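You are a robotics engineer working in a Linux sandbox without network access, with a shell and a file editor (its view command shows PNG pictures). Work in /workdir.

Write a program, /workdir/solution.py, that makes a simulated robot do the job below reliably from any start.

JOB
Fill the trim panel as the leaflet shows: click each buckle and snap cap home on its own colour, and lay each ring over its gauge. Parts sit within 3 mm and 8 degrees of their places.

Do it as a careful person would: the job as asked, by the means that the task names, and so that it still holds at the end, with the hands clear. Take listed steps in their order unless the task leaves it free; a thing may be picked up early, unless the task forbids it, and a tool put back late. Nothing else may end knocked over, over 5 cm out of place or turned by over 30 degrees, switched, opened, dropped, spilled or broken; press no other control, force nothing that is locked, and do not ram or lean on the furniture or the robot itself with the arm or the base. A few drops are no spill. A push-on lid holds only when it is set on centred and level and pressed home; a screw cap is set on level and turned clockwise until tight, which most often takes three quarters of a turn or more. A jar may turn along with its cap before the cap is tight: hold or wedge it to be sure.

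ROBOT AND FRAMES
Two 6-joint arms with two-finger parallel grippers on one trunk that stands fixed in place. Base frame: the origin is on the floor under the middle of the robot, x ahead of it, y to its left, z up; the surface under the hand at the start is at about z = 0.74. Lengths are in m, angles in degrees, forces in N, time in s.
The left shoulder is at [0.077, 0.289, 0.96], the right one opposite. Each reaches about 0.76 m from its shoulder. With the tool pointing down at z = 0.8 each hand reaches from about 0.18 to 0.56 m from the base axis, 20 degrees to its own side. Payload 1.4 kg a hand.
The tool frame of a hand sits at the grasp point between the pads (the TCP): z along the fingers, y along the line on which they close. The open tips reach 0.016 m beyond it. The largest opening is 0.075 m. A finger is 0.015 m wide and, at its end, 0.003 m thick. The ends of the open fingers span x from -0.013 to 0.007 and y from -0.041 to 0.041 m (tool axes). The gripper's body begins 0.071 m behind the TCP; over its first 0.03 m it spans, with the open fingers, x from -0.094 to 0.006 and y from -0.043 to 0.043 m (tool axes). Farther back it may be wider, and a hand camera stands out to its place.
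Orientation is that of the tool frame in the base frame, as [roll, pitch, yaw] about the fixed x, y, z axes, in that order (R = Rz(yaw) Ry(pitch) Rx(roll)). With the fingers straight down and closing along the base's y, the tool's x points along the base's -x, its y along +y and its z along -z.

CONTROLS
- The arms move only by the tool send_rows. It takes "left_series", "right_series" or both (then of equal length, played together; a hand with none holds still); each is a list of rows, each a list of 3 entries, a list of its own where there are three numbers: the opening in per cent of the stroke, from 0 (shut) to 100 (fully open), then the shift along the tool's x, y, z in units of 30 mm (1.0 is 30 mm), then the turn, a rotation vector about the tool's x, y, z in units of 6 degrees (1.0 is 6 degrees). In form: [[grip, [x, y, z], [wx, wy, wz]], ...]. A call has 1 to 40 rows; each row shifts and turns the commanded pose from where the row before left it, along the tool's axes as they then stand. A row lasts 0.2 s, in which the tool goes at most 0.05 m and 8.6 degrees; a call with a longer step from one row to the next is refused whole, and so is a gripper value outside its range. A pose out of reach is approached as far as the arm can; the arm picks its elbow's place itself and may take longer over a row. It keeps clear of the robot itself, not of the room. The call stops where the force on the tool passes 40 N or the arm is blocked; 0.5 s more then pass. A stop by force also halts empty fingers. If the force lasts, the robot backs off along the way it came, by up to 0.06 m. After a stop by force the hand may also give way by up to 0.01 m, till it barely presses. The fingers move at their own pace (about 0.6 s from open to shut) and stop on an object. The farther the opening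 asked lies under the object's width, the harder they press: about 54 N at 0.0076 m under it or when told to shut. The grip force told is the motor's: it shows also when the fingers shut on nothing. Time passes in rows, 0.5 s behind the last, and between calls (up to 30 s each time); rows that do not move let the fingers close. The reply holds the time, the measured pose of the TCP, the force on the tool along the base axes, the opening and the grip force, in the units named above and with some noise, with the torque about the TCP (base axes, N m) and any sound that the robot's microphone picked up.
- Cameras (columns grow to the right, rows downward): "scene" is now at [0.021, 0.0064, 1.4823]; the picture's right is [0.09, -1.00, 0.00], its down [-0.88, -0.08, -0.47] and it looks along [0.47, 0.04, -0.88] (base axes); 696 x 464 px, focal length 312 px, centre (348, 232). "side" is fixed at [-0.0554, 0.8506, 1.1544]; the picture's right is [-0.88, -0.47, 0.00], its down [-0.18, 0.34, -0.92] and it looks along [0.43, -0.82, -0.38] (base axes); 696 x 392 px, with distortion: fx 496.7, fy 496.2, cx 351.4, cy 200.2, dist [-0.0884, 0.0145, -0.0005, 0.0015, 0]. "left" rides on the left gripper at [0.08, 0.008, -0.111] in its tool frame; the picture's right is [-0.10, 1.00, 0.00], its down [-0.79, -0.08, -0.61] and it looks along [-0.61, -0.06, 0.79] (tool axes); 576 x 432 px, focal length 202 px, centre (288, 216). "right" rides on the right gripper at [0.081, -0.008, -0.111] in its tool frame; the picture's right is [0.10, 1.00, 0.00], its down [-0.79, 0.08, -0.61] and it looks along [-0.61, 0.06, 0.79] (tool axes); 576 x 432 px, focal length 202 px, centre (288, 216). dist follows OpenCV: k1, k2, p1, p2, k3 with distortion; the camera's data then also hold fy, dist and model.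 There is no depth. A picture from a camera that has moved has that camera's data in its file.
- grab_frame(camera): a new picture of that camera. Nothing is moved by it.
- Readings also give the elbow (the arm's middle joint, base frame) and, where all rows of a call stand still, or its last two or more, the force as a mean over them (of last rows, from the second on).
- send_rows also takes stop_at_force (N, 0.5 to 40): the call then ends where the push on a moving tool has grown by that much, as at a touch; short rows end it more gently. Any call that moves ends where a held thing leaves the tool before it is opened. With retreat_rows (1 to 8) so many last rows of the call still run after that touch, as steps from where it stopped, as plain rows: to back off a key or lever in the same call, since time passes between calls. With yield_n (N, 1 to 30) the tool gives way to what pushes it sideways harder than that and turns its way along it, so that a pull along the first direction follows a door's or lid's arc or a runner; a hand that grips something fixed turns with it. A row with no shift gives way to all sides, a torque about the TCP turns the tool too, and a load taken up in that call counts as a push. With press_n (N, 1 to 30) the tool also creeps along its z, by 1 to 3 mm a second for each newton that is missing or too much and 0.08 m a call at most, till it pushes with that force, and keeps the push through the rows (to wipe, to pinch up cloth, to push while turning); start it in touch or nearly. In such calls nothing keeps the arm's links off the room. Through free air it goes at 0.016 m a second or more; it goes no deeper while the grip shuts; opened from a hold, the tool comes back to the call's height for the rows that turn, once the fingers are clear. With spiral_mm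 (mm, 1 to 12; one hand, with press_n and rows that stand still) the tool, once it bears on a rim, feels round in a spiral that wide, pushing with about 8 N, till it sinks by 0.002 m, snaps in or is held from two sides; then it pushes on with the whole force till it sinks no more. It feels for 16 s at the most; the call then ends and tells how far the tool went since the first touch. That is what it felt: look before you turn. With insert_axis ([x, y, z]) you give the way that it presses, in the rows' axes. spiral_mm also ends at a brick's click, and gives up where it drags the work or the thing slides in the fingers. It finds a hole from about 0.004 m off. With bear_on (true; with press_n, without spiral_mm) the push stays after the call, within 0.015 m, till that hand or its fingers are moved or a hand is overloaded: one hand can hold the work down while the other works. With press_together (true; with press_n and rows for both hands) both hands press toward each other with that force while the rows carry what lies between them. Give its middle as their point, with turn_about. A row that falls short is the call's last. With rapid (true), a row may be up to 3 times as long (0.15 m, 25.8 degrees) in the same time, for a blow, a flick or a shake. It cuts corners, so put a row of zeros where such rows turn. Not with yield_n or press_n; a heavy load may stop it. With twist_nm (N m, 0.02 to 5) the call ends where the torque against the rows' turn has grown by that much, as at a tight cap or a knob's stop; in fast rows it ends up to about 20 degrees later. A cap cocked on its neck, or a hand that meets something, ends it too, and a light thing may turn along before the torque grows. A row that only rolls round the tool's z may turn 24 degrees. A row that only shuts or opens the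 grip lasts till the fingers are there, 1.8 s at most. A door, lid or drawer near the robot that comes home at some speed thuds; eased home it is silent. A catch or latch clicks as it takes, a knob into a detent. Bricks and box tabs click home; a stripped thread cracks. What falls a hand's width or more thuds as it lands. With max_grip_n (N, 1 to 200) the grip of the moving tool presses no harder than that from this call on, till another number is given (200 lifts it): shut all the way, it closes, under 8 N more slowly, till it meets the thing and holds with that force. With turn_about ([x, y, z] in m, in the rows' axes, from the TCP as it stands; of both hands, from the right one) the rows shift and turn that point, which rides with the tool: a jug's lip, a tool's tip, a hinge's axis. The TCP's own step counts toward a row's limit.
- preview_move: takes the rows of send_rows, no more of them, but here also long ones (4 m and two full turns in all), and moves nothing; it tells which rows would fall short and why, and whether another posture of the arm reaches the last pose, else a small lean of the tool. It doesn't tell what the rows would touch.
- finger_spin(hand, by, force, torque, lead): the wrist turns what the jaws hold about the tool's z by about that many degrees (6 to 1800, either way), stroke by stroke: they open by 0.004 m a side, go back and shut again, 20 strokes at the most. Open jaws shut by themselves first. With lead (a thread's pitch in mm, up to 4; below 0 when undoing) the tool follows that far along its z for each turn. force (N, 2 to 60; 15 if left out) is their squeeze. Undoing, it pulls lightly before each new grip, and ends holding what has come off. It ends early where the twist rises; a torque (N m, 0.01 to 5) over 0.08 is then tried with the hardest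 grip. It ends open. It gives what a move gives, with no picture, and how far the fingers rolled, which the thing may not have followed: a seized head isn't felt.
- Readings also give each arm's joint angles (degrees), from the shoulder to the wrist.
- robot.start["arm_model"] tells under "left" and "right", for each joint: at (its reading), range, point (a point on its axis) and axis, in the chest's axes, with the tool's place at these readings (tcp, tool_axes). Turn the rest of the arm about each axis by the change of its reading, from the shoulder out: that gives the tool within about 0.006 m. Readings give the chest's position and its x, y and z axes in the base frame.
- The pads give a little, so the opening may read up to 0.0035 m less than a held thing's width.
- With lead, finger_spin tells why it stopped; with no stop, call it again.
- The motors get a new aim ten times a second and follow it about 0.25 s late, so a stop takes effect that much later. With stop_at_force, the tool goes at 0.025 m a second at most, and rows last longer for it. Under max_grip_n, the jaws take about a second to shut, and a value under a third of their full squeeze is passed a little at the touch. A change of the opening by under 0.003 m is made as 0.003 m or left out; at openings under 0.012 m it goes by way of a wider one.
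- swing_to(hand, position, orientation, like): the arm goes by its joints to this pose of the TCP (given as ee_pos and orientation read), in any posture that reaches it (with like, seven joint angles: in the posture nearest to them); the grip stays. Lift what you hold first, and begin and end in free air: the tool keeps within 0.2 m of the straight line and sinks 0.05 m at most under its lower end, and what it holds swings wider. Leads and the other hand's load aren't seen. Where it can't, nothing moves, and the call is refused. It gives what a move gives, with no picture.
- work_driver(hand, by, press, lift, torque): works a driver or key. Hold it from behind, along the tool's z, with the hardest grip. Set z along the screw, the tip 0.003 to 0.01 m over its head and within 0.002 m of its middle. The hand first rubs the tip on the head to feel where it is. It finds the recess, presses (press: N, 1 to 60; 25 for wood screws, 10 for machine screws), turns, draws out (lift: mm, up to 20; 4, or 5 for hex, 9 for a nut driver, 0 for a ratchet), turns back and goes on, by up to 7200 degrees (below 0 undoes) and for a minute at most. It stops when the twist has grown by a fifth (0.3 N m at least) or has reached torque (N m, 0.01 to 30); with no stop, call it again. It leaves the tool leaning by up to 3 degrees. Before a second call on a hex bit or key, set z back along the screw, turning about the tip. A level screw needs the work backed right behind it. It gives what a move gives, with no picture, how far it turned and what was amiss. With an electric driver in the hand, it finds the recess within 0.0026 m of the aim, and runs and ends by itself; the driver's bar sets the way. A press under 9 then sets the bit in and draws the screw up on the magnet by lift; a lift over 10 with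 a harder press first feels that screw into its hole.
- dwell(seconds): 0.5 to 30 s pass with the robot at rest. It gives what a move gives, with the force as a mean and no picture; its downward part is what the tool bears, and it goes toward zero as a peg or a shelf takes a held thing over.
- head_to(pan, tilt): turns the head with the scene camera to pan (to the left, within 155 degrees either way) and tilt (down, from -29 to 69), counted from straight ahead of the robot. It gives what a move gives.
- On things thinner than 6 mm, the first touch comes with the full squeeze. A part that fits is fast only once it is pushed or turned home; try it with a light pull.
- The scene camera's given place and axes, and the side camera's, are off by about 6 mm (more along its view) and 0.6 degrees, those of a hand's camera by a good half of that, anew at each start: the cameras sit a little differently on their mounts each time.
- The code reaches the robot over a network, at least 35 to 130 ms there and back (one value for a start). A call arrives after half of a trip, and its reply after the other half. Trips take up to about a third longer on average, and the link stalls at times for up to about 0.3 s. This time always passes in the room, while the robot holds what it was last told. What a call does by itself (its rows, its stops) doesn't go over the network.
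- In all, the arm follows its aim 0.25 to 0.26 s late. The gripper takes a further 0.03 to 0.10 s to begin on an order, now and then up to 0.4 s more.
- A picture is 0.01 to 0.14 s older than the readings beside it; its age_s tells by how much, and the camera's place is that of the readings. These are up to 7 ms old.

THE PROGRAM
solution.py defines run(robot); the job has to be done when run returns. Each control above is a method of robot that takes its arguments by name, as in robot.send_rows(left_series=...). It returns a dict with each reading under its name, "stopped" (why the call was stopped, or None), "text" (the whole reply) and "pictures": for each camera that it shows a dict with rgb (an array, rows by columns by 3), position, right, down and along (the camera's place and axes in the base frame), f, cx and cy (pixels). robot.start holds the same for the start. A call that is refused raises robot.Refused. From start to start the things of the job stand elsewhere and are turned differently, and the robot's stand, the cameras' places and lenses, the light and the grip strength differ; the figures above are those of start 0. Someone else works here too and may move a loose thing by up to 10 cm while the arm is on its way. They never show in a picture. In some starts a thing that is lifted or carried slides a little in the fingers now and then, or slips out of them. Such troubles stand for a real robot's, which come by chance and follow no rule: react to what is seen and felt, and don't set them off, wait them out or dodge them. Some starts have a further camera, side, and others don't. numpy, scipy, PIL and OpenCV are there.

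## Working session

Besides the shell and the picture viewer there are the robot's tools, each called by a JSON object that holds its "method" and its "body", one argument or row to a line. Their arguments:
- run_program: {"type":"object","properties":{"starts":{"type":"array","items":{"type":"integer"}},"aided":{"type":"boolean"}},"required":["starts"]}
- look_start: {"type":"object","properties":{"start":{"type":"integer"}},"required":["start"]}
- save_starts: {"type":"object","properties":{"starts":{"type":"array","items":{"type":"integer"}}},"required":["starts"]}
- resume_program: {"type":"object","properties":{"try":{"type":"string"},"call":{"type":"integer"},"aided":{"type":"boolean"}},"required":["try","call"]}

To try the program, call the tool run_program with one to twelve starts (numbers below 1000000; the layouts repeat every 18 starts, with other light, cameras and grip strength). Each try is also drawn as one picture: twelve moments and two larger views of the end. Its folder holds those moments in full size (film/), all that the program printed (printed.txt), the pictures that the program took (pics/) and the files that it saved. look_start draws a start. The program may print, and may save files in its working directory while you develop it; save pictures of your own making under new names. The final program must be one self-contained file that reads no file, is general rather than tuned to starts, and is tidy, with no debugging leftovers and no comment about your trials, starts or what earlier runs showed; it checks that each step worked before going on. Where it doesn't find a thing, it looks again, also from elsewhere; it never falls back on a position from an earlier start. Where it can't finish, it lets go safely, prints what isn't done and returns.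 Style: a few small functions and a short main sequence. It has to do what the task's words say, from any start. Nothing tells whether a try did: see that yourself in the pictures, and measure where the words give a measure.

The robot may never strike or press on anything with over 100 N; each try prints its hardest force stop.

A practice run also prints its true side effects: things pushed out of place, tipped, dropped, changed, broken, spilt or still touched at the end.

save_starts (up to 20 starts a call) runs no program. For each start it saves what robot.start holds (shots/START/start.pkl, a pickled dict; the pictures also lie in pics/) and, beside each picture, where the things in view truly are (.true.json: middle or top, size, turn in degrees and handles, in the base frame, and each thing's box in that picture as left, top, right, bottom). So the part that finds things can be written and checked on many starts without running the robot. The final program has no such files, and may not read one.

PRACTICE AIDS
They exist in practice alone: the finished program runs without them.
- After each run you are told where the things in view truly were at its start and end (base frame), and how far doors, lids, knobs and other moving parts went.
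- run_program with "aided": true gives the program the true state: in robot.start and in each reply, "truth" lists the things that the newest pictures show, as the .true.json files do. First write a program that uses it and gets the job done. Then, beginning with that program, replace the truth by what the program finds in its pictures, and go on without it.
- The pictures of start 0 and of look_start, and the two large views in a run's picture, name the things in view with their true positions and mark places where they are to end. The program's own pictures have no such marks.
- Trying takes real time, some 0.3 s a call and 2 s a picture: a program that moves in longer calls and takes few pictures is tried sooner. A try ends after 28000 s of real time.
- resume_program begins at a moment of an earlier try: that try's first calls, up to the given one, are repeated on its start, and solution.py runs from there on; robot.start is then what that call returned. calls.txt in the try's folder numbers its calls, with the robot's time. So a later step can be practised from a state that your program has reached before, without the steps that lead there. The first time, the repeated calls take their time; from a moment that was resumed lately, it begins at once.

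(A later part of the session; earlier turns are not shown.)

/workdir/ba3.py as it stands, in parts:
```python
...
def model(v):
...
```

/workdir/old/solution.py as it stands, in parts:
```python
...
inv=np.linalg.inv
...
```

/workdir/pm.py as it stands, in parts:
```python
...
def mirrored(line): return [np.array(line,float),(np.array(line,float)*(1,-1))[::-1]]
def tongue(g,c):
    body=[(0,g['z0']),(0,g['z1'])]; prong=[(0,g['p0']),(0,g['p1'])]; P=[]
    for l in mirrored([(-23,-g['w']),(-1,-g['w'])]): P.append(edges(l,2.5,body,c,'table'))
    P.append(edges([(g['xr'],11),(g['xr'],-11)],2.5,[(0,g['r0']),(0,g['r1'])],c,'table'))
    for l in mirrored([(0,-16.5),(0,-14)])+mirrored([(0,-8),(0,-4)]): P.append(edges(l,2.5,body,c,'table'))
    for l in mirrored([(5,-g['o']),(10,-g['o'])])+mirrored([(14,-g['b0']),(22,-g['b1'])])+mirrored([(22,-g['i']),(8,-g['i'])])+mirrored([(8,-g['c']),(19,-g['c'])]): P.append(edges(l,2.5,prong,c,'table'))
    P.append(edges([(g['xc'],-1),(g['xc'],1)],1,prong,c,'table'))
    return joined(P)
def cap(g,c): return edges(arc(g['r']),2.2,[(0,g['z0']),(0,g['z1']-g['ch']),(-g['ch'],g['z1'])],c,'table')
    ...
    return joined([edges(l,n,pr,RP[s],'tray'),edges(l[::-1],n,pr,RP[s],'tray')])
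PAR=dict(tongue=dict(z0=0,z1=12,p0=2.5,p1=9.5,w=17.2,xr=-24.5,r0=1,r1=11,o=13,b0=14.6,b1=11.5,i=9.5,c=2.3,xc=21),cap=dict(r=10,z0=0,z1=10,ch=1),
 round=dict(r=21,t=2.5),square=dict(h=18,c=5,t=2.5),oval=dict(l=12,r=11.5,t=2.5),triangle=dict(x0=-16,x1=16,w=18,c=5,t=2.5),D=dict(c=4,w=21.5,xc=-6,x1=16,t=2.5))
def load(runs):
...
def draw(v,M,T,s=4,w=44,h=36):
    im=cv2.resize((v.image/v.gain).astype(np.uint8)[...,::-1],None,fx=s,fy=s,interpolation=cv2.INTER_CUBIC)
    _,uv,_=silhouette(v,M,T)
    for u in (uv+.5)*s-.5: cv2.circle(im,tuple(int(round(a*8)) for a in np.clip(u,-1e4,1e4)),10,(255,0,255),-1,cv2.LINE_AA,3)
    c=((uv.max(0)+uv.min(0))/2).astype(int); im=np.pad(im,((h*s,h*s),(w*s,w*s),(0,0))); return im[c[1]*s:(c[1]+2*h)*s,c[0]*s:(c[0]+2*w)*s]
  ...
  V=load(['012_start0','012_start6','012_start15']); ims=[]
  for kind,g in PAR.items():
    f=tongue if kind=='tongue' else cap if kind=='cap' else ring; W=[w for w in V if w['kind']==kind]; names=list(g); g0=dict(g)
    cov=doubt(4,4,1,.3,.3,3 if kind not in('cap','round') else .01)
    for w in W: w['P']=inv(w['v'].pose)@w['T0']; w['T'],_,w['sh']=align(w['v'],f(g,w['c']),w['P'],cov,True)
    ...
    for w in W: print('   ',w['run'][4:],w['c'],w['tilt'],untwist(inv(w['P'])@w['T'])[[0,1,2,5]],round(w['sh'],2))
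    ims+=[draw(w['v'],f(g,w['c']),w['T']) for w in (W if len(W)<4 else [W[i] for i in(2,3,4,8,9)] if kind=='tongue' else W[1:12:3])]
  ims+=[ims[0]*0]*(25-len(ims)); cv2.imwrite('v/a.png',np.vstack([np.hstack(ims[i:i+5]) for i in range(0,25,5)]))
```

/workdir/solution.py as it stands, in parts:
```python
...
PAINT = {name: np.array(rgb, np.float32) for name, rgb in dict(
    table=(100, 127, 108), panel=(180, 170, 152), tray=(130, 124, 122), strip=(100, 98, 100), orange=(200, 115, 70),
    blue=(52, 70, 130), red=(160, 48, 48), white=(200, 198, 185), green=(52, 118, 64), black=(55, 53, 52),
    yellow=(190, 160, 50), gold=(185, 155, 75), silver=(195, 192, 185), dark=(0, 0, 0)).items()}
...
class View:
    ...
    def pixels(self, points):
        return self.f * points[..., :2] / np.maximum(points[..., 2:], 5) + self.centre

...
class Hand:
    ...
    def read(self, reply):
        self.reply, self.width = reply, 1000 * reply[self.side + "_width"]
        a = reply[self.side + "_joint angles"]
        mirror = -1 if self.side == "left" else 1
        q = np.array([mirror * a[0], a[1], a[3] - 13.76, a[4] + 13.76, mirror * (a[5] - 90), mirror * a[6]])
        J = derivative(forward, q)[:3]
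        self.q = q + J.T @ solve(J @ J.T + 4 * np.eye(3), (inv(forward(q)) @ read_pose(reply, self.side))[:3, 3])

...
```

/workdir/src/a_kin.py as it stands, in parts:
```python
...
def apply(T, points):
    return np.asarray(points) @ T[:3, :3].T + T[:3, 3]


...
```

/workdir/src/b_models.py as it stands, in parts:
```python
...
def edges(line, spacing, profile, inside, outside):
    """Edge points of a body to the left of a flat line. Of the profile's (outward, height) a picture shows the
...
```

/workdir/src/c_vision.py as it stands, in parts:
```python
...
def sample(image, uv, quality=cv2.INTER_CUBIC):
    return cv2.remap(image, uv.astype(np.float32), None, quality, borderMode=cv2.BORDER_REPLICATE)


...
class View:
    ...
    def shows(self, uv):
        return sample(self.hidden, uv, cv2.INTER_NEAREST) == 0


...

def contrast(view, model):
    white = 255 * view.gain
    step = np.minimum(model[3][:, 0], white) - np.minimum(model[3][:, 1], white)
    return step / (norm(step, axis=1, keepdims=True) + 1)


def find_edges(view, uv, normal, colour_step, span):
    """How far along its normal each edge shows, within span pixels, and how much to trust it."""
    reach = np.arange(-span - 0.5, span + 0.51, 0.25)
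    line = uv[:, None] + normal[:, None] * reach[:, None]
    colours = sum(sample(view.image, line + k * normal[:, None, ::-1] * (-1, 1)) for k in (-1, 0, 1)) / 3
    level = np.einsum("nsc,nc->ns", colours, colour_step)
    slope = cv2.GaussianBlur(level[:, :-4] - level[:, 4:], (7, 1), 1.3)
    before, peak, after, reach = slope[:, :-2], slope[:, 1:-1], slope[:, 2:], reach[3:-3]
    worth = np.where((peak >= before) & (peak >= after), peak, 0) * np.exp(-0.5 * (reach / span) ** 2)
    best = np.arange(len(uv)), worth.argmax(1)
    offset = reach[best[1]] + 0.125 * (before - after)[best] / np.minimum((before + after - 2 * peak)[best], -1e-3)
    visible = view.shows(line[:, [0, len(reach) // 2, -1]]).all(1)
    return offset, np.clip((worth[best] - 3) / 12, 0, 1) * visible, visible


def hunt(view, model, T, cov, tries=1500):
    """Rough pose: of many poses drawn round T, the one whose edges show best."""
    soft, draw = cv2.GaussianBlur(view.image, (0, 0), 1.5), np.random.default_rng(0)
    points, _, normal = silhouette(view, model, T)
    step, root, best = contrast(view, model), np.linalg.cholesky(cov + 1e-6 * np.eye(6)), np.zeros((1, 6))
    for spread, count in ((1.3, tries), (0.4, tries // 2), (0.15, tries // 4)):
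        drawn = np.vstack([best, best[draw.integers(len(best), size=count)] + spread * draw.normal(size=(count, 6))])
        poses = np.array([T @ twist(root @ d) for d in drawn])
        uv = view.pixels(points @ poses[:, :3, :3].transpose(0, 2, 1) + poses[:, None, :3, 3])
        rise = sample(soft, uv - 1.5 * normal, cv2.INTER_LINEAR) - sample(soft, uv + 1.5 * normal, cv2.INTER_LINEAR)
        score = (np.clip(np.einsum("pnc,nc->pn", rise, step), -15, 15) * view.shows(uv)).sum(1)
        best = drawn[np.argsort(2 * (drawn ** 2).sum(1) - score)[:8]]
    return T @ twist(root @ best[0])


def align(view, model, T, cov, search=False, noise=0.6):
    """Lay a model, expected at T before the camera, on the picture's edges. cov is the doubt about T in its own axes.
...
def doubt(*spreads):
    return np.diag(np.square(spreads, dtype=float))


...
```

View /workdir/start0/pics/000_scene.png

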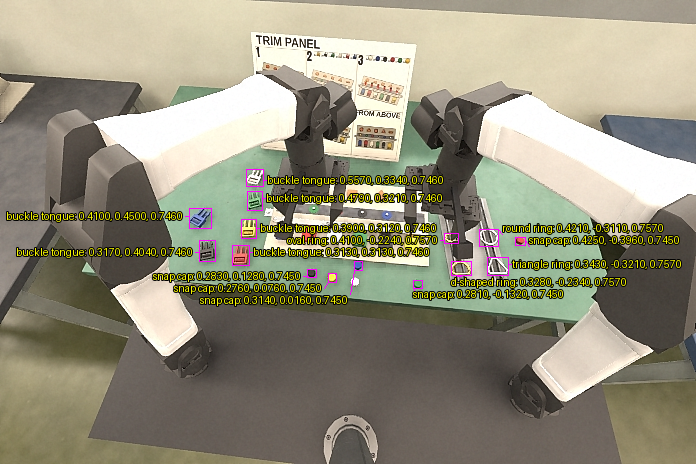

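```bash
cd /workdir; time python pm.py; ls runs runs/012_start0 runs/012_start0/*/ | head -80
```

```text
tongue {'z0': 0.01, 'z1': 10.92, 'p0': 2.57, 'p1': 7.77, 'w': 17.08, 'xr': -23.81, 'r0': 1.1, 'r1': 11.0, 'o': 12.88, 'b0': 14.67, 'b1': 12.04, 'i': 9.29, 'c': 2.39, 'xc': 20.49} mad 0.2
    start0 blue 10 [-10.3    1.95  -0.22   5.42] 0.25
    start0 red 10 [-2.42  2.17  1.02 -0.47] 0.82
    start0 white 11 [ 1.28  0.11 -0.47  0.18] 0.8
    start0 green 10 [-7.64  2.97 -0.3  -1.1 ] 0.43
    start0 black 10 [-9.57  3.37 -0.09  5.95] 0.51
    start0 yellow 10 [ 0.39  1.55 -0.15 -0.27] 0.77
    start6 blue 10 [-8.86  6.34 -0.22 -0.27] 0.29
    start6 red 10 [ 2.19  3.57  0.94 -0.25] 0.86
    start6 white 43 [ 1.99  1.18 -4.72  0.15] 0.75
    start6 green 41 [-9.19  1.08 -0.84 -3.57] 0.35
    start6 black 10 [-8.26 -0.54  0.07 -5.99] 0.35
    start6 yellow 10 [ 1.61  4.3  -0.98 -0.16] 0.88
    start15 red 10 [ 3.5  -3.24  0.3  -0.95] 0.91
    start15 white 35 [ 3.86 -4.1  -1.11 -0.36] 0.77
    start15 black 10 [-5.37  1.32  0.4  -0.09] 0.48
    start15 yellow 10 [ 3.09 -0.18  0.62 -0.17] 0.89
cap {'r': 9.43, 'z0': 0.35, 'z1': 9.59, 'ch': 1.41} mad 0.11
    start0 yellow 10 [-2.71  1.6   0.79 -0.  ] 0.96
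    start0 black 10 [-2.26  1.39 -0.16  0.  ] 1.0
    start0 blue 10 [-3.28 -0.69 -0.2   0.  ] 0.78
    start0 green 10 [ 3.52 -3.82  0.23 -0.  ] 0.7
    start0 red 10 [ 0.43 -1.33  0.54  0.  ] 1.0
    start6 black 10 [ 4.44  3.13 -0.22  0.  ] 0.93
    start6 blue 10 [ 4.07  2.55 -0.05  0.  ] 1.0
    start6 yellow 10 [ 0.36 -1.41  0.1   0.  ] 0.41
    start6 green 10 [-3.78 -3.67 -0.1  -0.  ] 0.74
    start6 red 10 [-1.77 -3.2  -1.3   0.  ] 1.0
    start15 green 10 [ 1.77 -1.31  0.31  0.  ] 0.7
    start15 black 10 [-0.28 -3.49  0.1  -0.  ] 0.41
    start15 yellow 10 [ 3.01 -3.51  0.23  0.  ] 0.96
    start15 red 10 [ 2.17 -0.38 -0.74  0.  ] 0.78
round {'r': 20.12, 't': 1.74} mad 0.25
    start0 round 10 [ 1.13 -2.32  0.01  0.  ] 0.98
    start6 round 10 [-2.64 -3.24  1.   -0.  ] 0.94
    start15 round 34 [-4.04 -4.7  -2.68 -0.  ] 0.86
square {'h': 16.61, 'c': 6.65, 't': 2.55} mad 0.2
    start0 square 10 [ 0.53 -1.53  0.6   0.38] 0.95
    start6 square 27 [-5.4  -6.72  0.39  0.18] 0.92
    start15 square 37 [-6.75 -7.2  -3.11  0.06] 0.94
oval {'l': 11.54, 'r': 10.49, 't': 1.82} mad 0.26
    start0 oval 10 [ 1.77 -3.88 -0.17  0.06] 0.92
    start6 oval 10 [-2.25 -6.    0.82  0.26] 0.96
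    start15 oval 20 [-4.21 -7.62 -1.75 -0.58] 0.96
triangle {'x0': -13.89, 'x1': 13.75, 'w': 15.86, 'c': 5.99, 't': 1.79} mad 0.22
    start0 triangle 10 [ 1.95 -1.35 -0.3   0.4 ] 0.95
    start6 triangle 10 [-3.28 -3.35  0.5   0.52] 0.92
    start15 triangle 19 [-3.43 -4.03 -2.2   0.29] 0.95
D {'c': 5.15, 'w': 19.77, 'xc': -7.95, 'x1': 13.54, 't': 1.87} mad 0.32
    start0 D 10 [ 3.95 -3.25 -0.47  0.38] 0.9
    start6 D 10 [-1.5  -5.3  -0.35  0.76] 0.91
    start15 D 10 [-1.9  -6.46 -1.48  0.06] 0.89
runs:
002_start1
003_start0
004_start0
005_start13
006_start0
007_start0
008_start0
008_start1
009_start0
010_start0
011_start0
012_start0
012_start15
012_start6

runs/012_start0:
calls.txt
film
film.png
log.pkl
pics
printed.txt
solution.py

runs/012_start0/film/:
00_0s.png
01_9s.png
02_20s.png
03_32s.png
04_43s.png
05_55s.png
06_61s.png
07_75s.png
08_87s.png
09_98s.png
10_110s.png
11_118s.png

runs/012_start0/pics/:
000_left.json
000_left.png
000_right.json
000_right.png
000_scene.json
000_scene.png
000_side.json
000_side.png
005_scene.json
005_scene.png
008_left.json
008_left.png
010_left.json
010_left.png
013_left.json
013_left.png
015_left.json
015_left.png
020_left.json
020_left.png
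025_left.json
025_left.png
030_left.json
030_left.png
034_left.json
034_left.png
039_left.json
039_left.png
044_left.json
044_left.png
049_left.json
049_left.png
053_left.json
053_left.png
058_left.json
058_left.png
064_right.json
064_right.png
066_right.json
066_right.png
real	0m28.564s
user	0m28.102s
sys	0m0.757s
```

View /workdir/v/a.png

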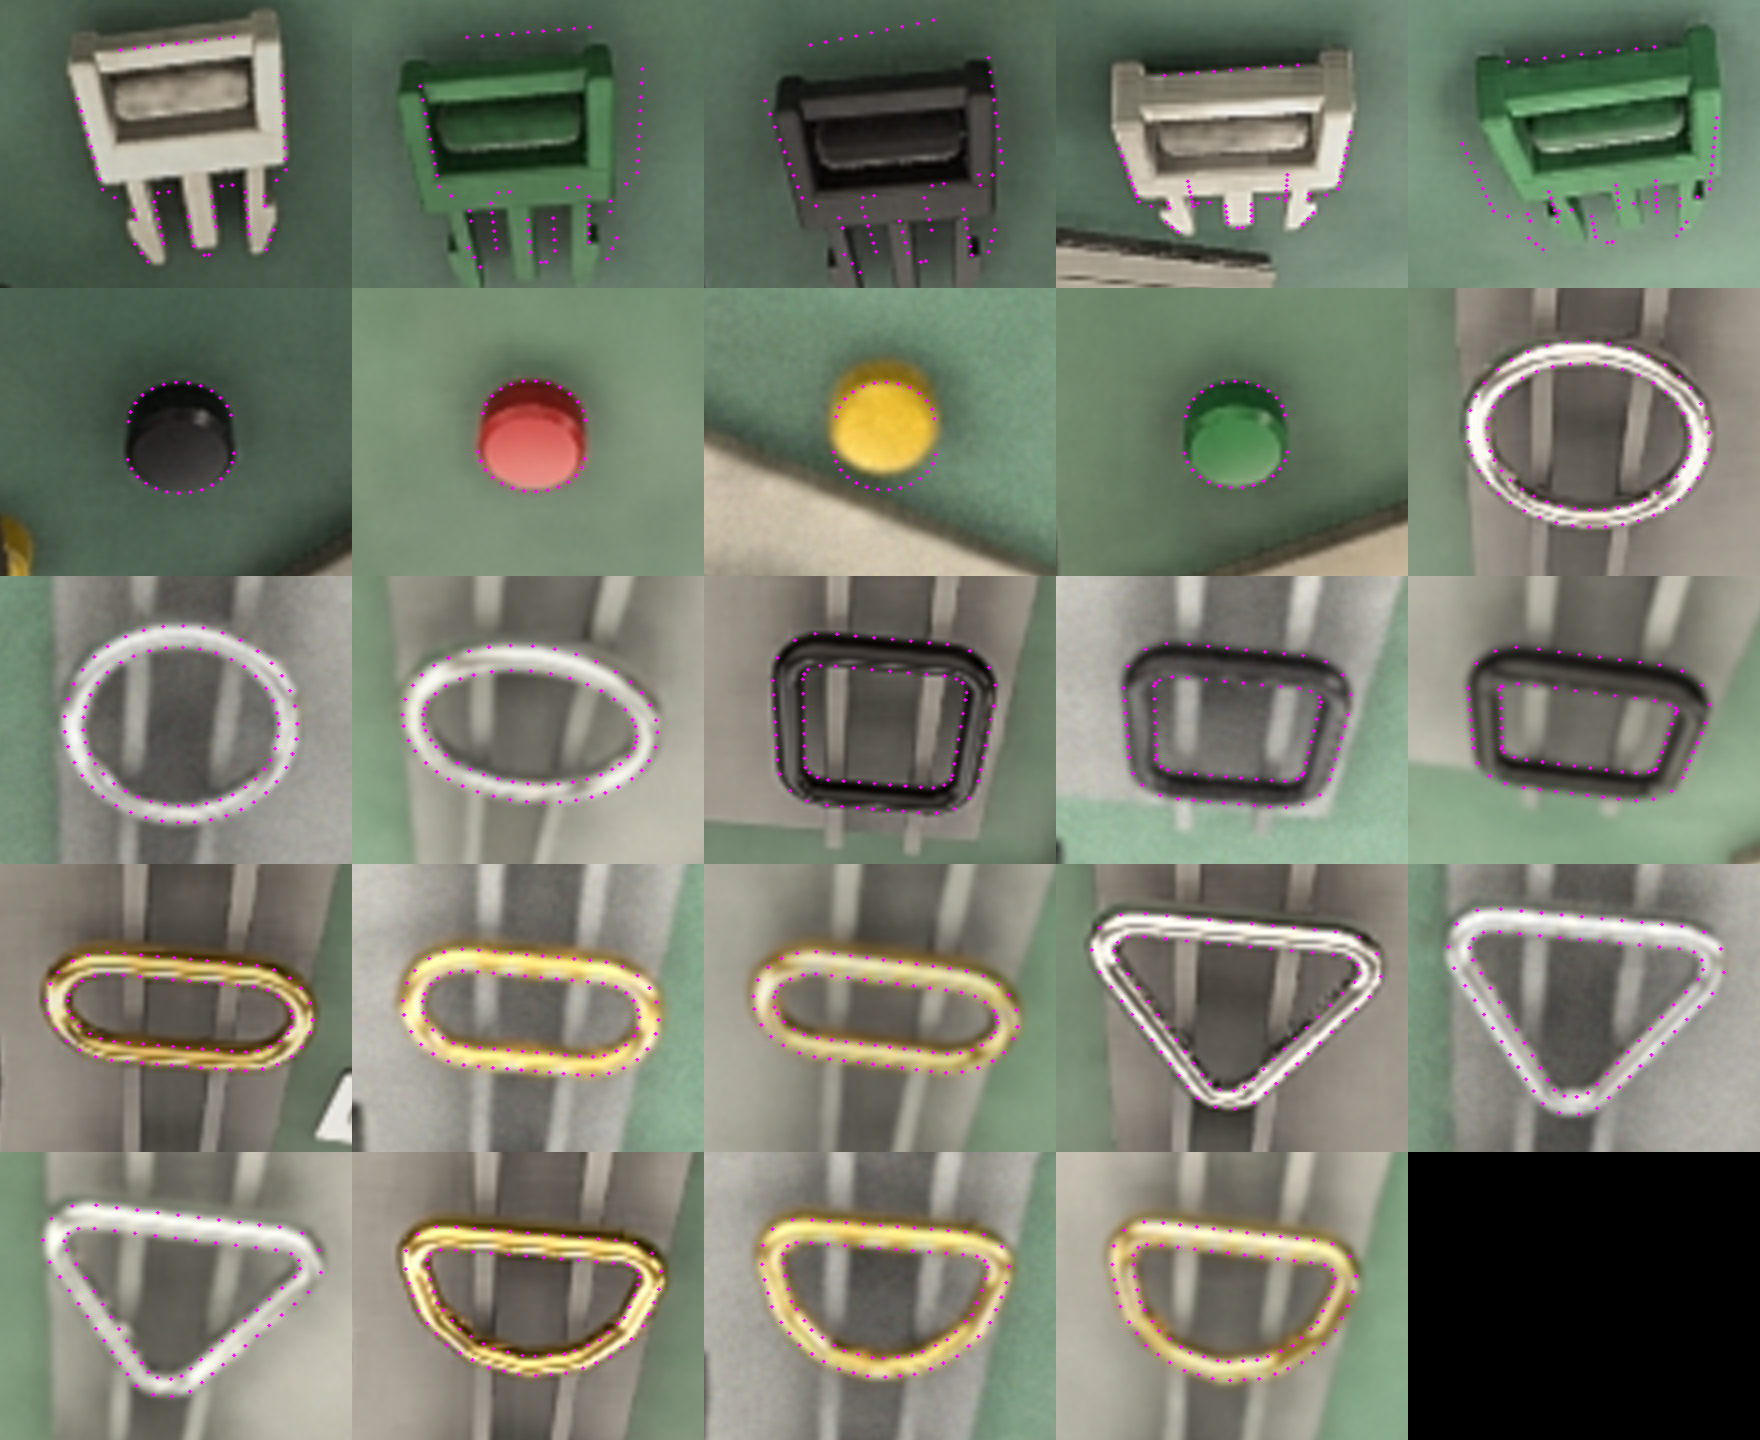

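View /workdir/runs/012_start0/pics/005_scene.png

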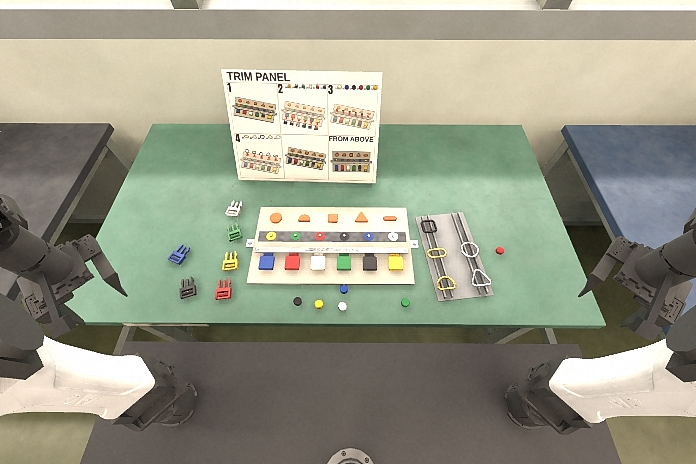

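```bash
cd /workdir; cat > pm2.py <<'E'
from pm import *
import solution as S
V=load(['012_start0','012_start6','012_start15'])
ims=[]
for w in V:
    if w['kind'] not in('tongue',) : continue
    if w['c'] not in ('black','green','blue'): continue
    v=w['v']; c=PAINT['table']/norm(PAINT['table']); n=PAINT[w['c']]-c*(c@PAINT[w['c']]); n/=norm(n)
    L=v.image@n; T=inv(v.pose)@w['T0']; u=v.pixels(T[:3,3]).astype(int)
    a=np.clip(60+L[u[1]-40:u[1]+40,u[0]-45:u[0]+45]*(8 if w['c']=='black' else 3),0,255).astype(np.uint8)
    b=(v.image/v.gain)[u[1]-40:u[1]+40,u[0]-45:u[0]+45,::-1].astype(np.uint8)
    ims.append(cv2.resize(np.vstack([b,cv2.cvtColor(a,cv2.COLOR_GRAY2BGR)]),None,fx=2.5,fy=2.5,interpolation=cv2.INTER_CUBIC))
cv2.imwrite('v/a.png',np.hstack(ims))
E
python pm2.py
```

```text
(no output)
```

View /workdir/v/a.png

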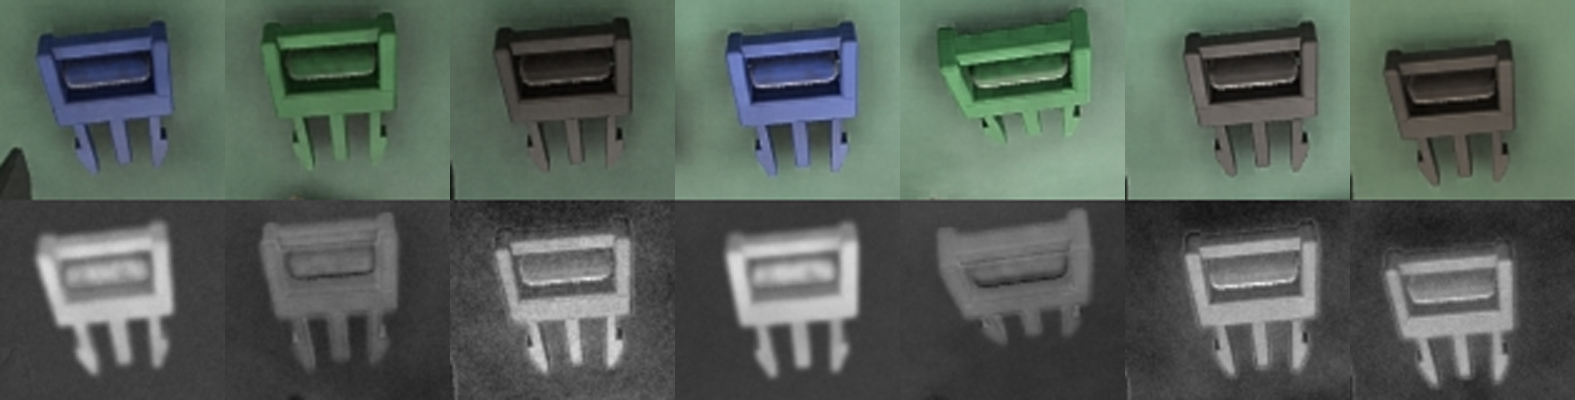

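```bash
cd /workdir; python - <<'E'
import re
s=open('src/c_vision.py').read()
old=s[s.index('def contrast('):s.index('def find_edges')]
new='''def contrast(view, model):
    """For each edge, the mix of colours that rises from its outside to its inside. Shade on the table is left out."""
    inside, outside = np.minimum(model[3], 255 * view.gain).transpose(1, 0, 2)
    green = PAINT["table"] / norm(PAINT["table"])
    on_table = (model[3][:, 1] == PAINT["table"]).all(1, keepdims=True)
    step = inside - outside - on_table * np.outer((inside - outside) @ green, green)
    size = norm(step, axis=1, keepdims=True) + 1
    return step / size * np.clip(35 / size, 1, 2.5)


'''
open('src/c_vision.py','w').write(s.replace(old,new))
E
cat src/[a-d]*.py x3.py > solution.py; sed -i 's/cov=doubt(4,4,1,/cov=doubt(6,6,1,/' pm.py; python pm.py | head -34
```

```text
tongue {'z0': 0.0, 'z1': 10.04, 'p0': 4.06, 'p1': 7.69, 'w': 17.13, 'xr': -24.22, 'r0': 1.98, 'r1': 11.0, 'o': 12.96, 'b0': 14.9, 'b1': 12.21, 'i': 9.46, 'c': 2.37, 'xc': 20.76} mad 0.12
    start0 blue 10 [-1.48  0.45  0.58 -0.43] 1.0
    start0 red 10 [-2.53  2.01  0.94 -0.13] 0.98
    start0 white 11 [-2.28  0.14  0.66  0.35] 1.0
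    start0 green 10 [-3.82 -0.65  0.62  0.34] 0.66
    start0 black 10 [ 2.    1.29 -1.2  -1.11] 0.6
    start0 yellow 10 [-3.3   1.6   1.07 -0.03] 1.0
    start6 blue 10 [ 0.85  1.97 -1.16 -0.11] 1.0
    start6 red 10 [ 2.48  3.53  0.34 -0.32] 1.0
    start6 white 43 [-0.48  1.19 -3.96  0.19] 0.91
    start6 green 41 [-9.36  4.84 -0.75 -1.66] 0.38
    start6 black 10 [ 3.38  5.39 -0.25 -0.57] 0.66
    start6 yellow 10 [ 1.09  4.31 -0.25 -0.19] 1.0
    start15 red 10 [ 3.36 -3.42  0.28 -0.77] 1.0
    start15 white 35 [ 1.91 -4.14 -0.35 -0.51] 0.91
    start15 black 10 [ 7.71 -3.51 -0.72 -0.96] 0.48
    start15 yellow 10 [ 2.46 -0.1   1.59  0.03] 0.98
cap {'r': 9.31, 'z0': 0.28, 'z1': 9.64, 'ch': 1.36} mad 0.11
    start0 yellow 10 [-2.84  1.73  0.88  0.  ] 1.0
    start0 black 10 [-2.76  0.45 -0.03 -0.  ] 0.54
    start0 blue 10 [-3.07 -0.49  0.19 -0.  ] 1.0
    start0 green 10 [ 3.57 -3.88  0.08  0.  ] 0.73
    start0 red 10 [ 0.67 -1.42 -0.36  0.  ] 1.0
    start6 black 10 [ 4.03  2.13 -0.02  0.  ] 0.65
    start6 blue 10 [ 4.23  2.64 -0.   -0.  ] 1.0
    start6 yellow 10 [-3.36 -3.72 -0.05  0.  ] 1.0
    start6 green 10 [-3.69 -3.64 -0.15  0.  ] 0.77
    start6 red 10 [-2.17 -3.55 -0.54  0.  ] 0.88
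    start15 green 10 [ 1.73 -1.32  0.21  0.  ] 0.81
    start15 black 10 [ 1.74 -4.55 -0.01  0.  ] 0.38
    start15 yellow 10 [ 2.92 -3.6   0.39 -0.  ] 1.0
    start15 red 10 [ 1.61 -0.47 -0.48  0.  ] 0.96
round {'r': 20.11, 't': 1.74} mad 0.25
    start0 round 10 [ 1.08 -2.32  0.06 -0.  ] 0.98
```

```bash
cd /workdir; cat > pm2.py <<'E'
from pm import *
V=load(['012_start0','012_start6','012_start15'])
ims=[]
g={'z0': 0.0, 'z1': 10.04, 'p0': 4.06, 'p1': 7.69, 'w': 17.13, 'xr': -24.22, 'r0': 1.98, 'r1': 11.0, 'o': 12.96, 'b0': 14.9, 'b1': 12.21, 'i': 9.46, 'c': 2.37, 'xc': 20.76}
gc={'r': 9.31, 'z0': 0.28, 'z1': 9.64, 'ch': 1.36}
for w in V:
    if w['c'] not in ('black','green'): continue
    v=w['v']; M=tongue(g,w['c']) if w['kind']=='tongue' else cap(gc,w['c'])
    T,_,sh=align(v,M,inv(v.pose)@w['T0'],doubt(6,6,1,.3,.3,3 if w['kind']=='tongue' else .01),True)
    a=draw(v,M,T,3); n=contrast(v,M)[0]; L=v.image@n; v.image=np.clip(np.dstack([60+3*L]*3),0,255)*v.gain; b=draw(v,M,T,3)
    ims.append(np.vstack([a,b]))
ims+=[ims[0]*0]*(12-len(ims))
cv2.imwrite('v/a.png',np.vstack([np.hstack(ims[:6]),np.hstack(ims[6:])]))
E
python pm2.py
```

```text
(no output)
```

View /workdir/v/a.png

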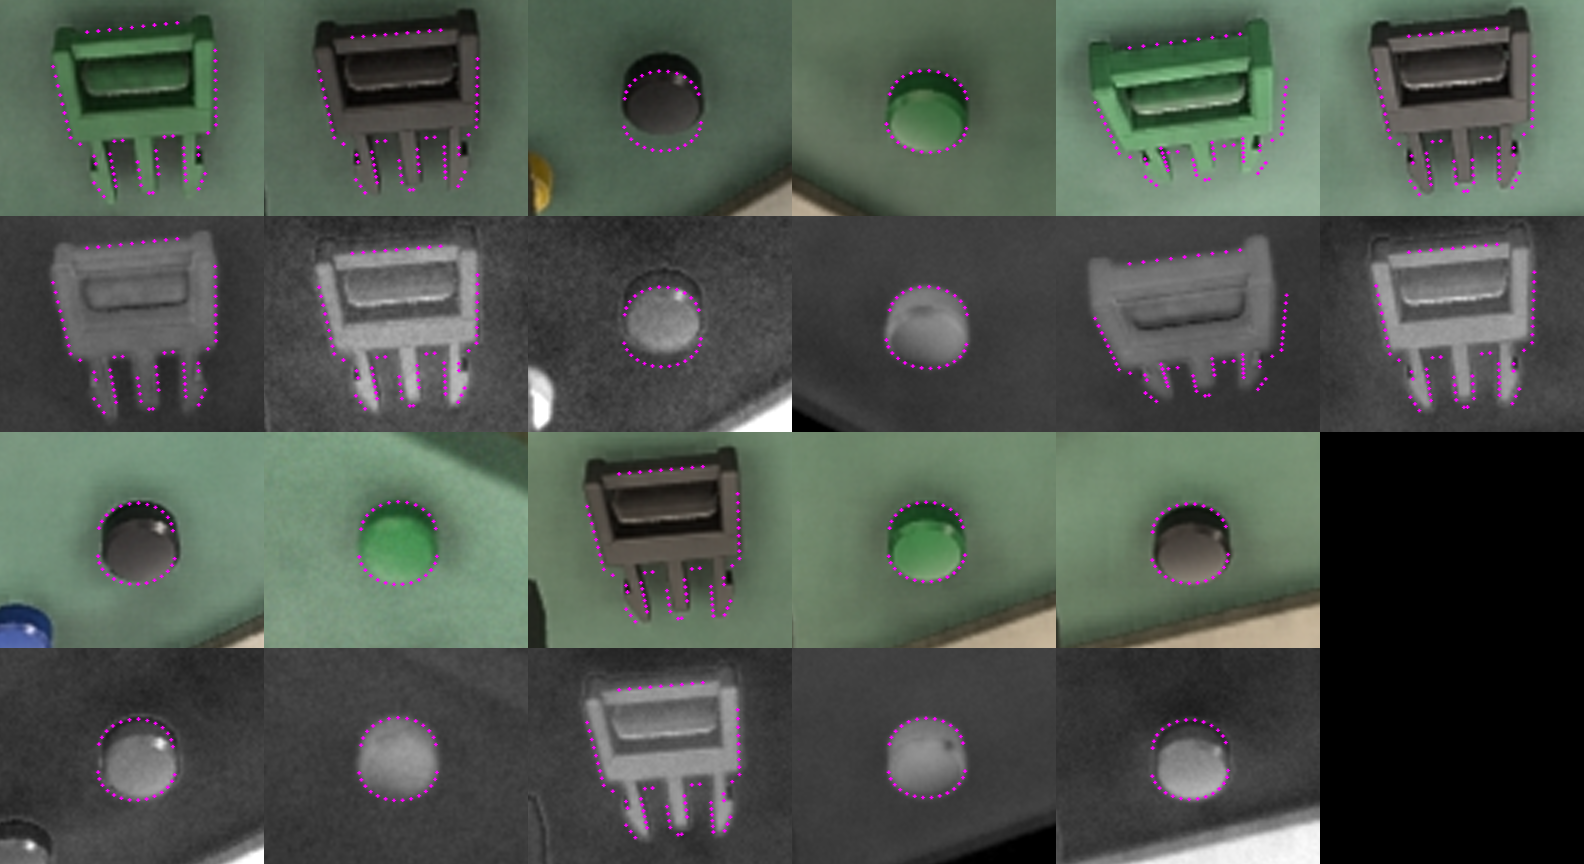

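```bash
cd /workdir; python - <<'E'
s=open('src/c_vision.py').read()
s=s.replace('''def find_edges(view, uv, normal, colour_step, span):''','''def rise(change, colour_step):
    """How strongly a change of colour speaks for an edge; a change of another kind than expected counts less."""
    return np.maximum((change * colour_step).sum(-1), 0.3 * norm(change, axis=-1))


def find_edges(view, uv, normal, colour_step, span):''')
s=s.replace('''    level = np.einsum("nsc,nc->ns", colours, colour_step)
    slope = cv2.GaussianBlur(level[:, :-4] - level[:, 4:], (7, 1), 1.3)
''','''    slope = rise(cv2.GaussianBlur(colours[:, :-4] - colours[:, 4:], (7, 1), 1.3), colour_step[:, None])
''')
s=s.replace('''        rise = sample(soft, uv - 1.5 * normal, cv2.INTER_LINEAR) - sample(soft, uv + 1.5 * normal, cv2.INTER_LINEAR)
        score = (np.clip(np.einsum("pnc,nc->pn", rise, step), -15, 15) * view.shows(uv)).sum(1)
''','''        change = sample(soft, uv - 1.5 * normal, cv2.INTER_LINEAR) - sample(soft, uv + 1.5 * normal, cv2.INTER_LINEAR)
        score = ((np.minimum(rise(change, step), 15) + np.clip((change * step).sum(-1), -5, 5)) * view.shows(uv)).sum(1)
''')
open('src/c_vision.py','w').write(s)
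E
cat src/[a-d]*.py x3.py > solution.py; sed -i 's/cov=doubt(6,6,1,/cov=doubt(6,6,2,/' pm.py;  sed -i 's/doubt(6,6,1,/doubt(6,6,2,/' pm2.py; python pm.py ; python pm2.py
```

```text
tongue {'z0': 0.0, 'z1': 9.94, 'p0': 4.96, 'p1': 7.63, 'w': 17.06, 'xr': -23.91, 'r0': 1.86, 'r1': 11.0, 'o': 12.66, 'b0': 14.6, 'b1': 11.92, 'i': 9.66, 'c': 2.2, 'xc': 20.72} mad 0.18
    start0 blue 10 [-2.34  0.5   1.52 -0.66] 1.0
    start0 red 10 [ 0.45  1.96  0.84 -0.19] 0.86
    start0 white 11 [0.54 0.12 0.09 0.37] 0.89
    start0 green 10 [-4.5  -0.91  0.99 -1.17] 0.94
    start0 black 10 [-0.18  1.86  1.77 -0.66] 0.71
    start0 yellow 10 [-0.64  1.53  0.88 -0.32] 0.86
    start6 blue 10 [ 0.11  1.98 -0.39 -0.19] 1.0
    start6 red 10 [ 1.72  3.54  1.19 -0.35] 1.0
    start6 white 43 [-0.63  1.15 -3.86  0.01] 0.94
    start6 green 41 [-2.88  3.75 -5.31 -1.18] 0.83
    start6 black 10 [ 0.45  5.22 -0.9  -0.16] 0.82
    start6 yellow 10 [ 3.97  4.22 -0.96 -0.27] 0.82
    start15 red 10 [ 2.63 -3.34  1.07 -0.79] 1.0
    start15 white 35 [ 1.48 -4.18 -0.09 -0.69] 0.98
    start15 black 10 [ 8.48 -3.28 -2.23 -0.91] 0.83
    start15 yellow 10 [ 1.88 -0.08  2.14 -0.18] 1.0
cap {'r': 9.36, 'z0': 0.3, 'z1': 9.58, 'ch': 1.42} mad 0.1
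    start0 yellow 10 [-2.98  1.96  1.35 -0.  ] 1.0
    start0 black 10 [-2.74  1.85  0.74  0.  ] 0.96
    start0 blue 10 [-3.68  0.18  1.16 -0.  ] 1.0
    start0 green 10 [ 3.75 -3.53 -0.42  0.  ] 0.89
    start0 red 10 [ 1.15 -1.55 -0.81  0.  ] 1.0
    start6 black 10 [4.23 3.25 0.05 0.  ] 0.96
    start6 blue 10 [ 3.57  3.02  0.9  -0.  ] 1.0
    start6 yellow 10 [-3.26 -3.66 -0.13 -0.  ] 1.0
    start6 green 10 [-3.72 -3.65 -0.4  -0.  ] 0.81
    start6 red 10 [-1.78 -3.15 -1.21  0.  ] 0.89
    start15 green 10 [ 2.19 -1.7  -0.66  0.  ] 0.93
    start15 black 10 [ 2.9  -4.21 -0.84  0.  ] 0.93
    start15 yellow 10 [ 3.01 -3.61  0.42  0.  ] 1.0
    start15 red 10 [ 2.05 -0.33 -0.91  0.  ] 0.93
round {'r': 20.17, 't': 1.73} mad 0.25
    start0 round 10 [ 1.34 -2.32 -0.18 -0.  ] 0.99
    start6 round 10 [-2.57 -3.25  0.92 -0.  ] 0.91
    start15 round 34 [-2.62 -4.78 -3.64 -0.  ] 0.9
square {'h': 16.69, 'c': 6.76, 't': 2.58} mad 0.2
    start0 square 10 [ 0.84 -1.52  0.28  0.36] 0.96
    start6 square 27 [-5.05 -6.73  0.11  0.24] 0.94
    start15 square 37 [-5.84 -7.18 -3.67  0.08] 0.96
oval {'l': 11.58, 'r': 10.51, 't': 1.78} mad 0.26
    start0 oval 10 [ 1.91 -3.91 -0.28 -0.  ] 0.96
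    start6 oval 10 [-2.23 -6.03  0.83  0.27] 0.95
    start15 oval 20 [-3.47 -7.59 -2.41 -0.46] 0.95
triangle {'x0': -13.95, 'x1': 13.94, 'w': 16.01, 'c': 6.11, 't': 1.81} mad 0.22
    start0 triangle 10 [ 3.07 -1.33 -1.6   0.41] 0.95
    start6 triangle 10 [-2.44 -3.29 -0.68  0.54] 0.94
    start15 triangle 19 [-1.9  -3.94 -3.89  0.29] 0.96
D {'c': 5.29, 'w': 20.03, 'xc': -7.79, 'x1': 13.98, 't': 1.86} mad 0.28
    start0 D 10 [ 5.   -3.29 -1.81  0.11] 0.9
    start6 D 10 [-0.65 -5.27 -1.75  0.7 ] 0.9
    start15 D 10 [-0.86 -6.47 -3.1  -0.26] 0.92
```

View /workdir/v/a.png

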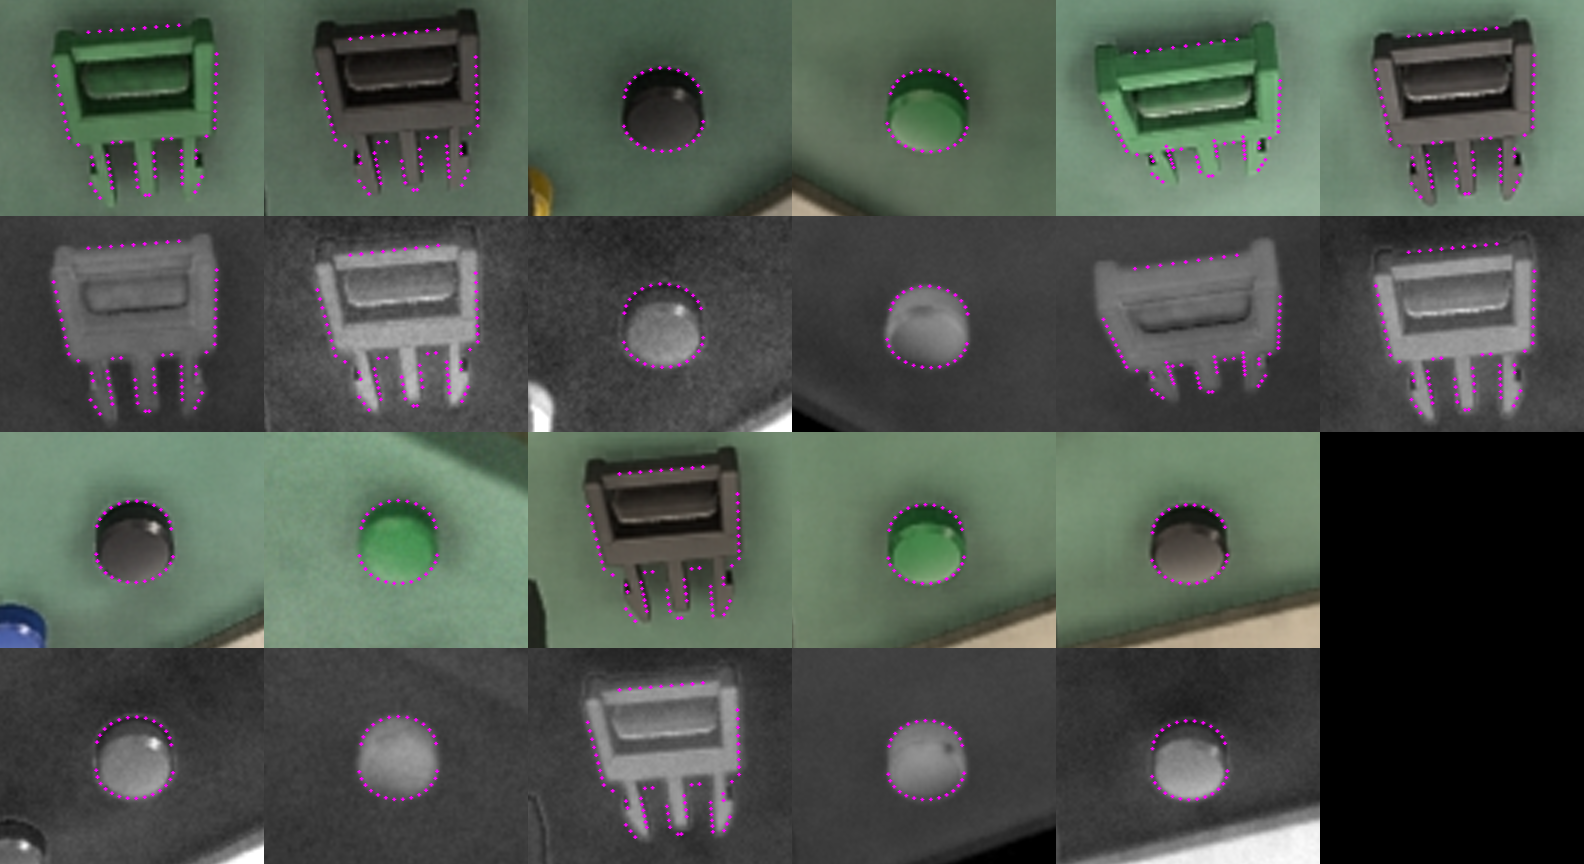

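```bash
cd /workdir; cat > pm2.py <<'E'
from pm import *
V=load(['012_start0','012_start6','012_start15'])
ims=[]
g={'z0': 0.0, 'z1': 10.04, 'p0': 4.06, 'p1': 7.69, 'w': 17.13, 'xr': -24.22, 'r0': 1.98, 'r1': 11.0, 'o': 12.96, 'b0': 14.9, 'b1': 12.21, 'i': 9.46, 'c': 2.37, 'xc': 20.76}
for w in V:
    if w['kind']!='tongue' or (w['run'][4:],w['c']) not in [('start0','blue'),('start0','yellow'),('start6','white'),('start15','yellow')]: continue
    v=w['v']; M=tongue(g,w['c'])
    T,_,sh=align(v,M,inv(v.pose)@w['T0'],doubt(6,6,2,.3,.3,3),True)
    s=8; x,y=np.meshgrid(np.arange(-34,30,1/s),np.arange(-25,25,1/s),indexing='ij')
    im=np.clip(sample(v.image/v.gain,v.pixels(apply(T,np.dstack([x,y,x*0+10.5])))),0,255).astype(np.uint8)[...,::-1].copy()
    for a in range(-30,30,5): cv2.line(im,(0,(a+34)*s),(30,(a+34)*s),(0,0,255)); cv2.putText(im,str(a),(0,(a+34)*s),0,.4,(255,255,255)); im[(a+34)*s,::8]=(0,0,255)
    for a in range(-20,25,5): im[::8,(a+25)*s]=(0,0,255)
    ims.append(im)
cv2.imwrite('v/a.png',np.hstack(ims))
E
python pm2.py
```

```text
(no output)
```

View /workdir/v/a.png

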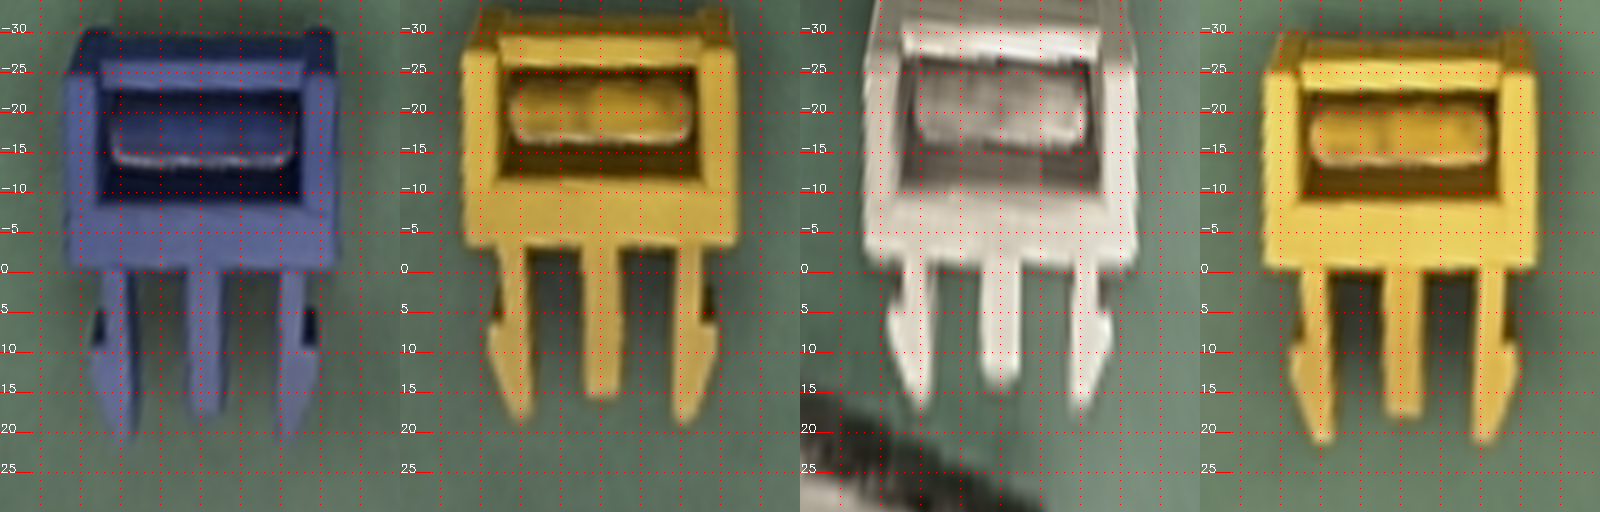

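```bash
cd /workdir; python - <<'E'
s=open('pm.py').read()
s=s.replace('''    P.append(edges([(g['xr'],11),(g['xr'],-11)],2.5,[(0,g['r0']),(0,g['r1'])],c,'table'))
''','''    P.append(edges([(g['xr'],11),(g['xr'],-11)],4,[(0,g['r0']),(0,g['zb'])],c,'table'))
    P.append(edges([(g['xr'],11),(g['xr'],-11)],3,[(0,g['zb'])],c,'dark'))
    P.append(edges([(g['xb'],-10),(g['xb'],10)],3,[(0,g['zb'])],c,'dark'))
    P.append(edges([(g['xw'],10),(g['xw'],-10)],3,[(0,g['z1'])],c,'dark'))
    for l in mirrored([(-9,-g['yw']),(-20,-g['yw'])]): P.append(edges(l,4,[(0,g['z1'])],c,'dark'))
''')
s=s.replace("z0=0,z1=12,p0=2.5,p1=9.5,w=17.2,xr=-24.5,r0=1,r1=11,o=13,b0=14.6,b1=11.5,i=9.5,c=2.3,xc=21","z0=0,z1=10.5,p0=3,p1=7.7,w=17.1,xr=-24,r0=2,zb=8,xb=-20.3,xw=-8.3,yw=12.7,o=12.8,b0=14.6,b1=12,i=9.5,c=2.3,xc=20.6")
s=s.replace("for kind,g in PAR.items():","for kind,g in list(PAR.items())[:1]:").replace("[W[i] for i in(2,3,4,8,9)]","W")
open('pm.py','w').write(s)
E
python pm.py
```

```text
tongue {'z0': 0.0, 'z1': 9.48, 'p0': 5.31, 'p1': 7.01, 'w': 17.12, 'xr': -24.68, 'r0': 2.26, 'zb': 7.13, 'xb': -21.01, 'xw': -8.33, 'yw': 12.86, 'o': 12.78, 'b0': 14.96, 'b1': 12.43, 'i': 9.63, 'c': 2.27, 'xc': 21.09} mad 0.15
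    start0 blue 10 [-1.66  0.43  1.32 -0.4 ] 1.0
    start0 red 10 [-2.64  1.99  1.54 -0.07] 1.0
    start0 white 11 [-2.03  0.12  0.79  0.52] 0.99
    start0 green 10 [-3.38 -1.12  0.32 -0.51] 0.94
    start0 black 10 [-3.05  1.84  2.11 -0.59] 0.89
    start0 yellow 10 [-3.23  1.53  1.39 -0.11] 0.99
    start6 blue 10 [ 0.95  1.96 -0.83 -0.1 ] 1.0
    start6 red 10 [ 2.46  3.52  0.81 -0.29] 0.99
    start6 white 43 [-0.73  1.14 -3.57  0.03] 0.99
    start6 green 41 [-2.77  3.56 -5.23 -0.23] 0.87
    start6 black 10 [ 1.09  5.   -0.9   0.42] 0.82
    start6 yellow 10 [ 1.63  4.24 -0.68 -0.24] 0.97
    start15 red 10 [ 3.36 -3.43  0.7  -0.6 ] 1.0
    start15 white 35 [ 1.68 -4.2   0.07 -0.38] 1.0
    start15 black 10 [ 4.06 -3.1   0.45 -0.24] 0.96
    start15 yellow 10 [ 2.76 -0.17  1.53  0.01] 0.99
```

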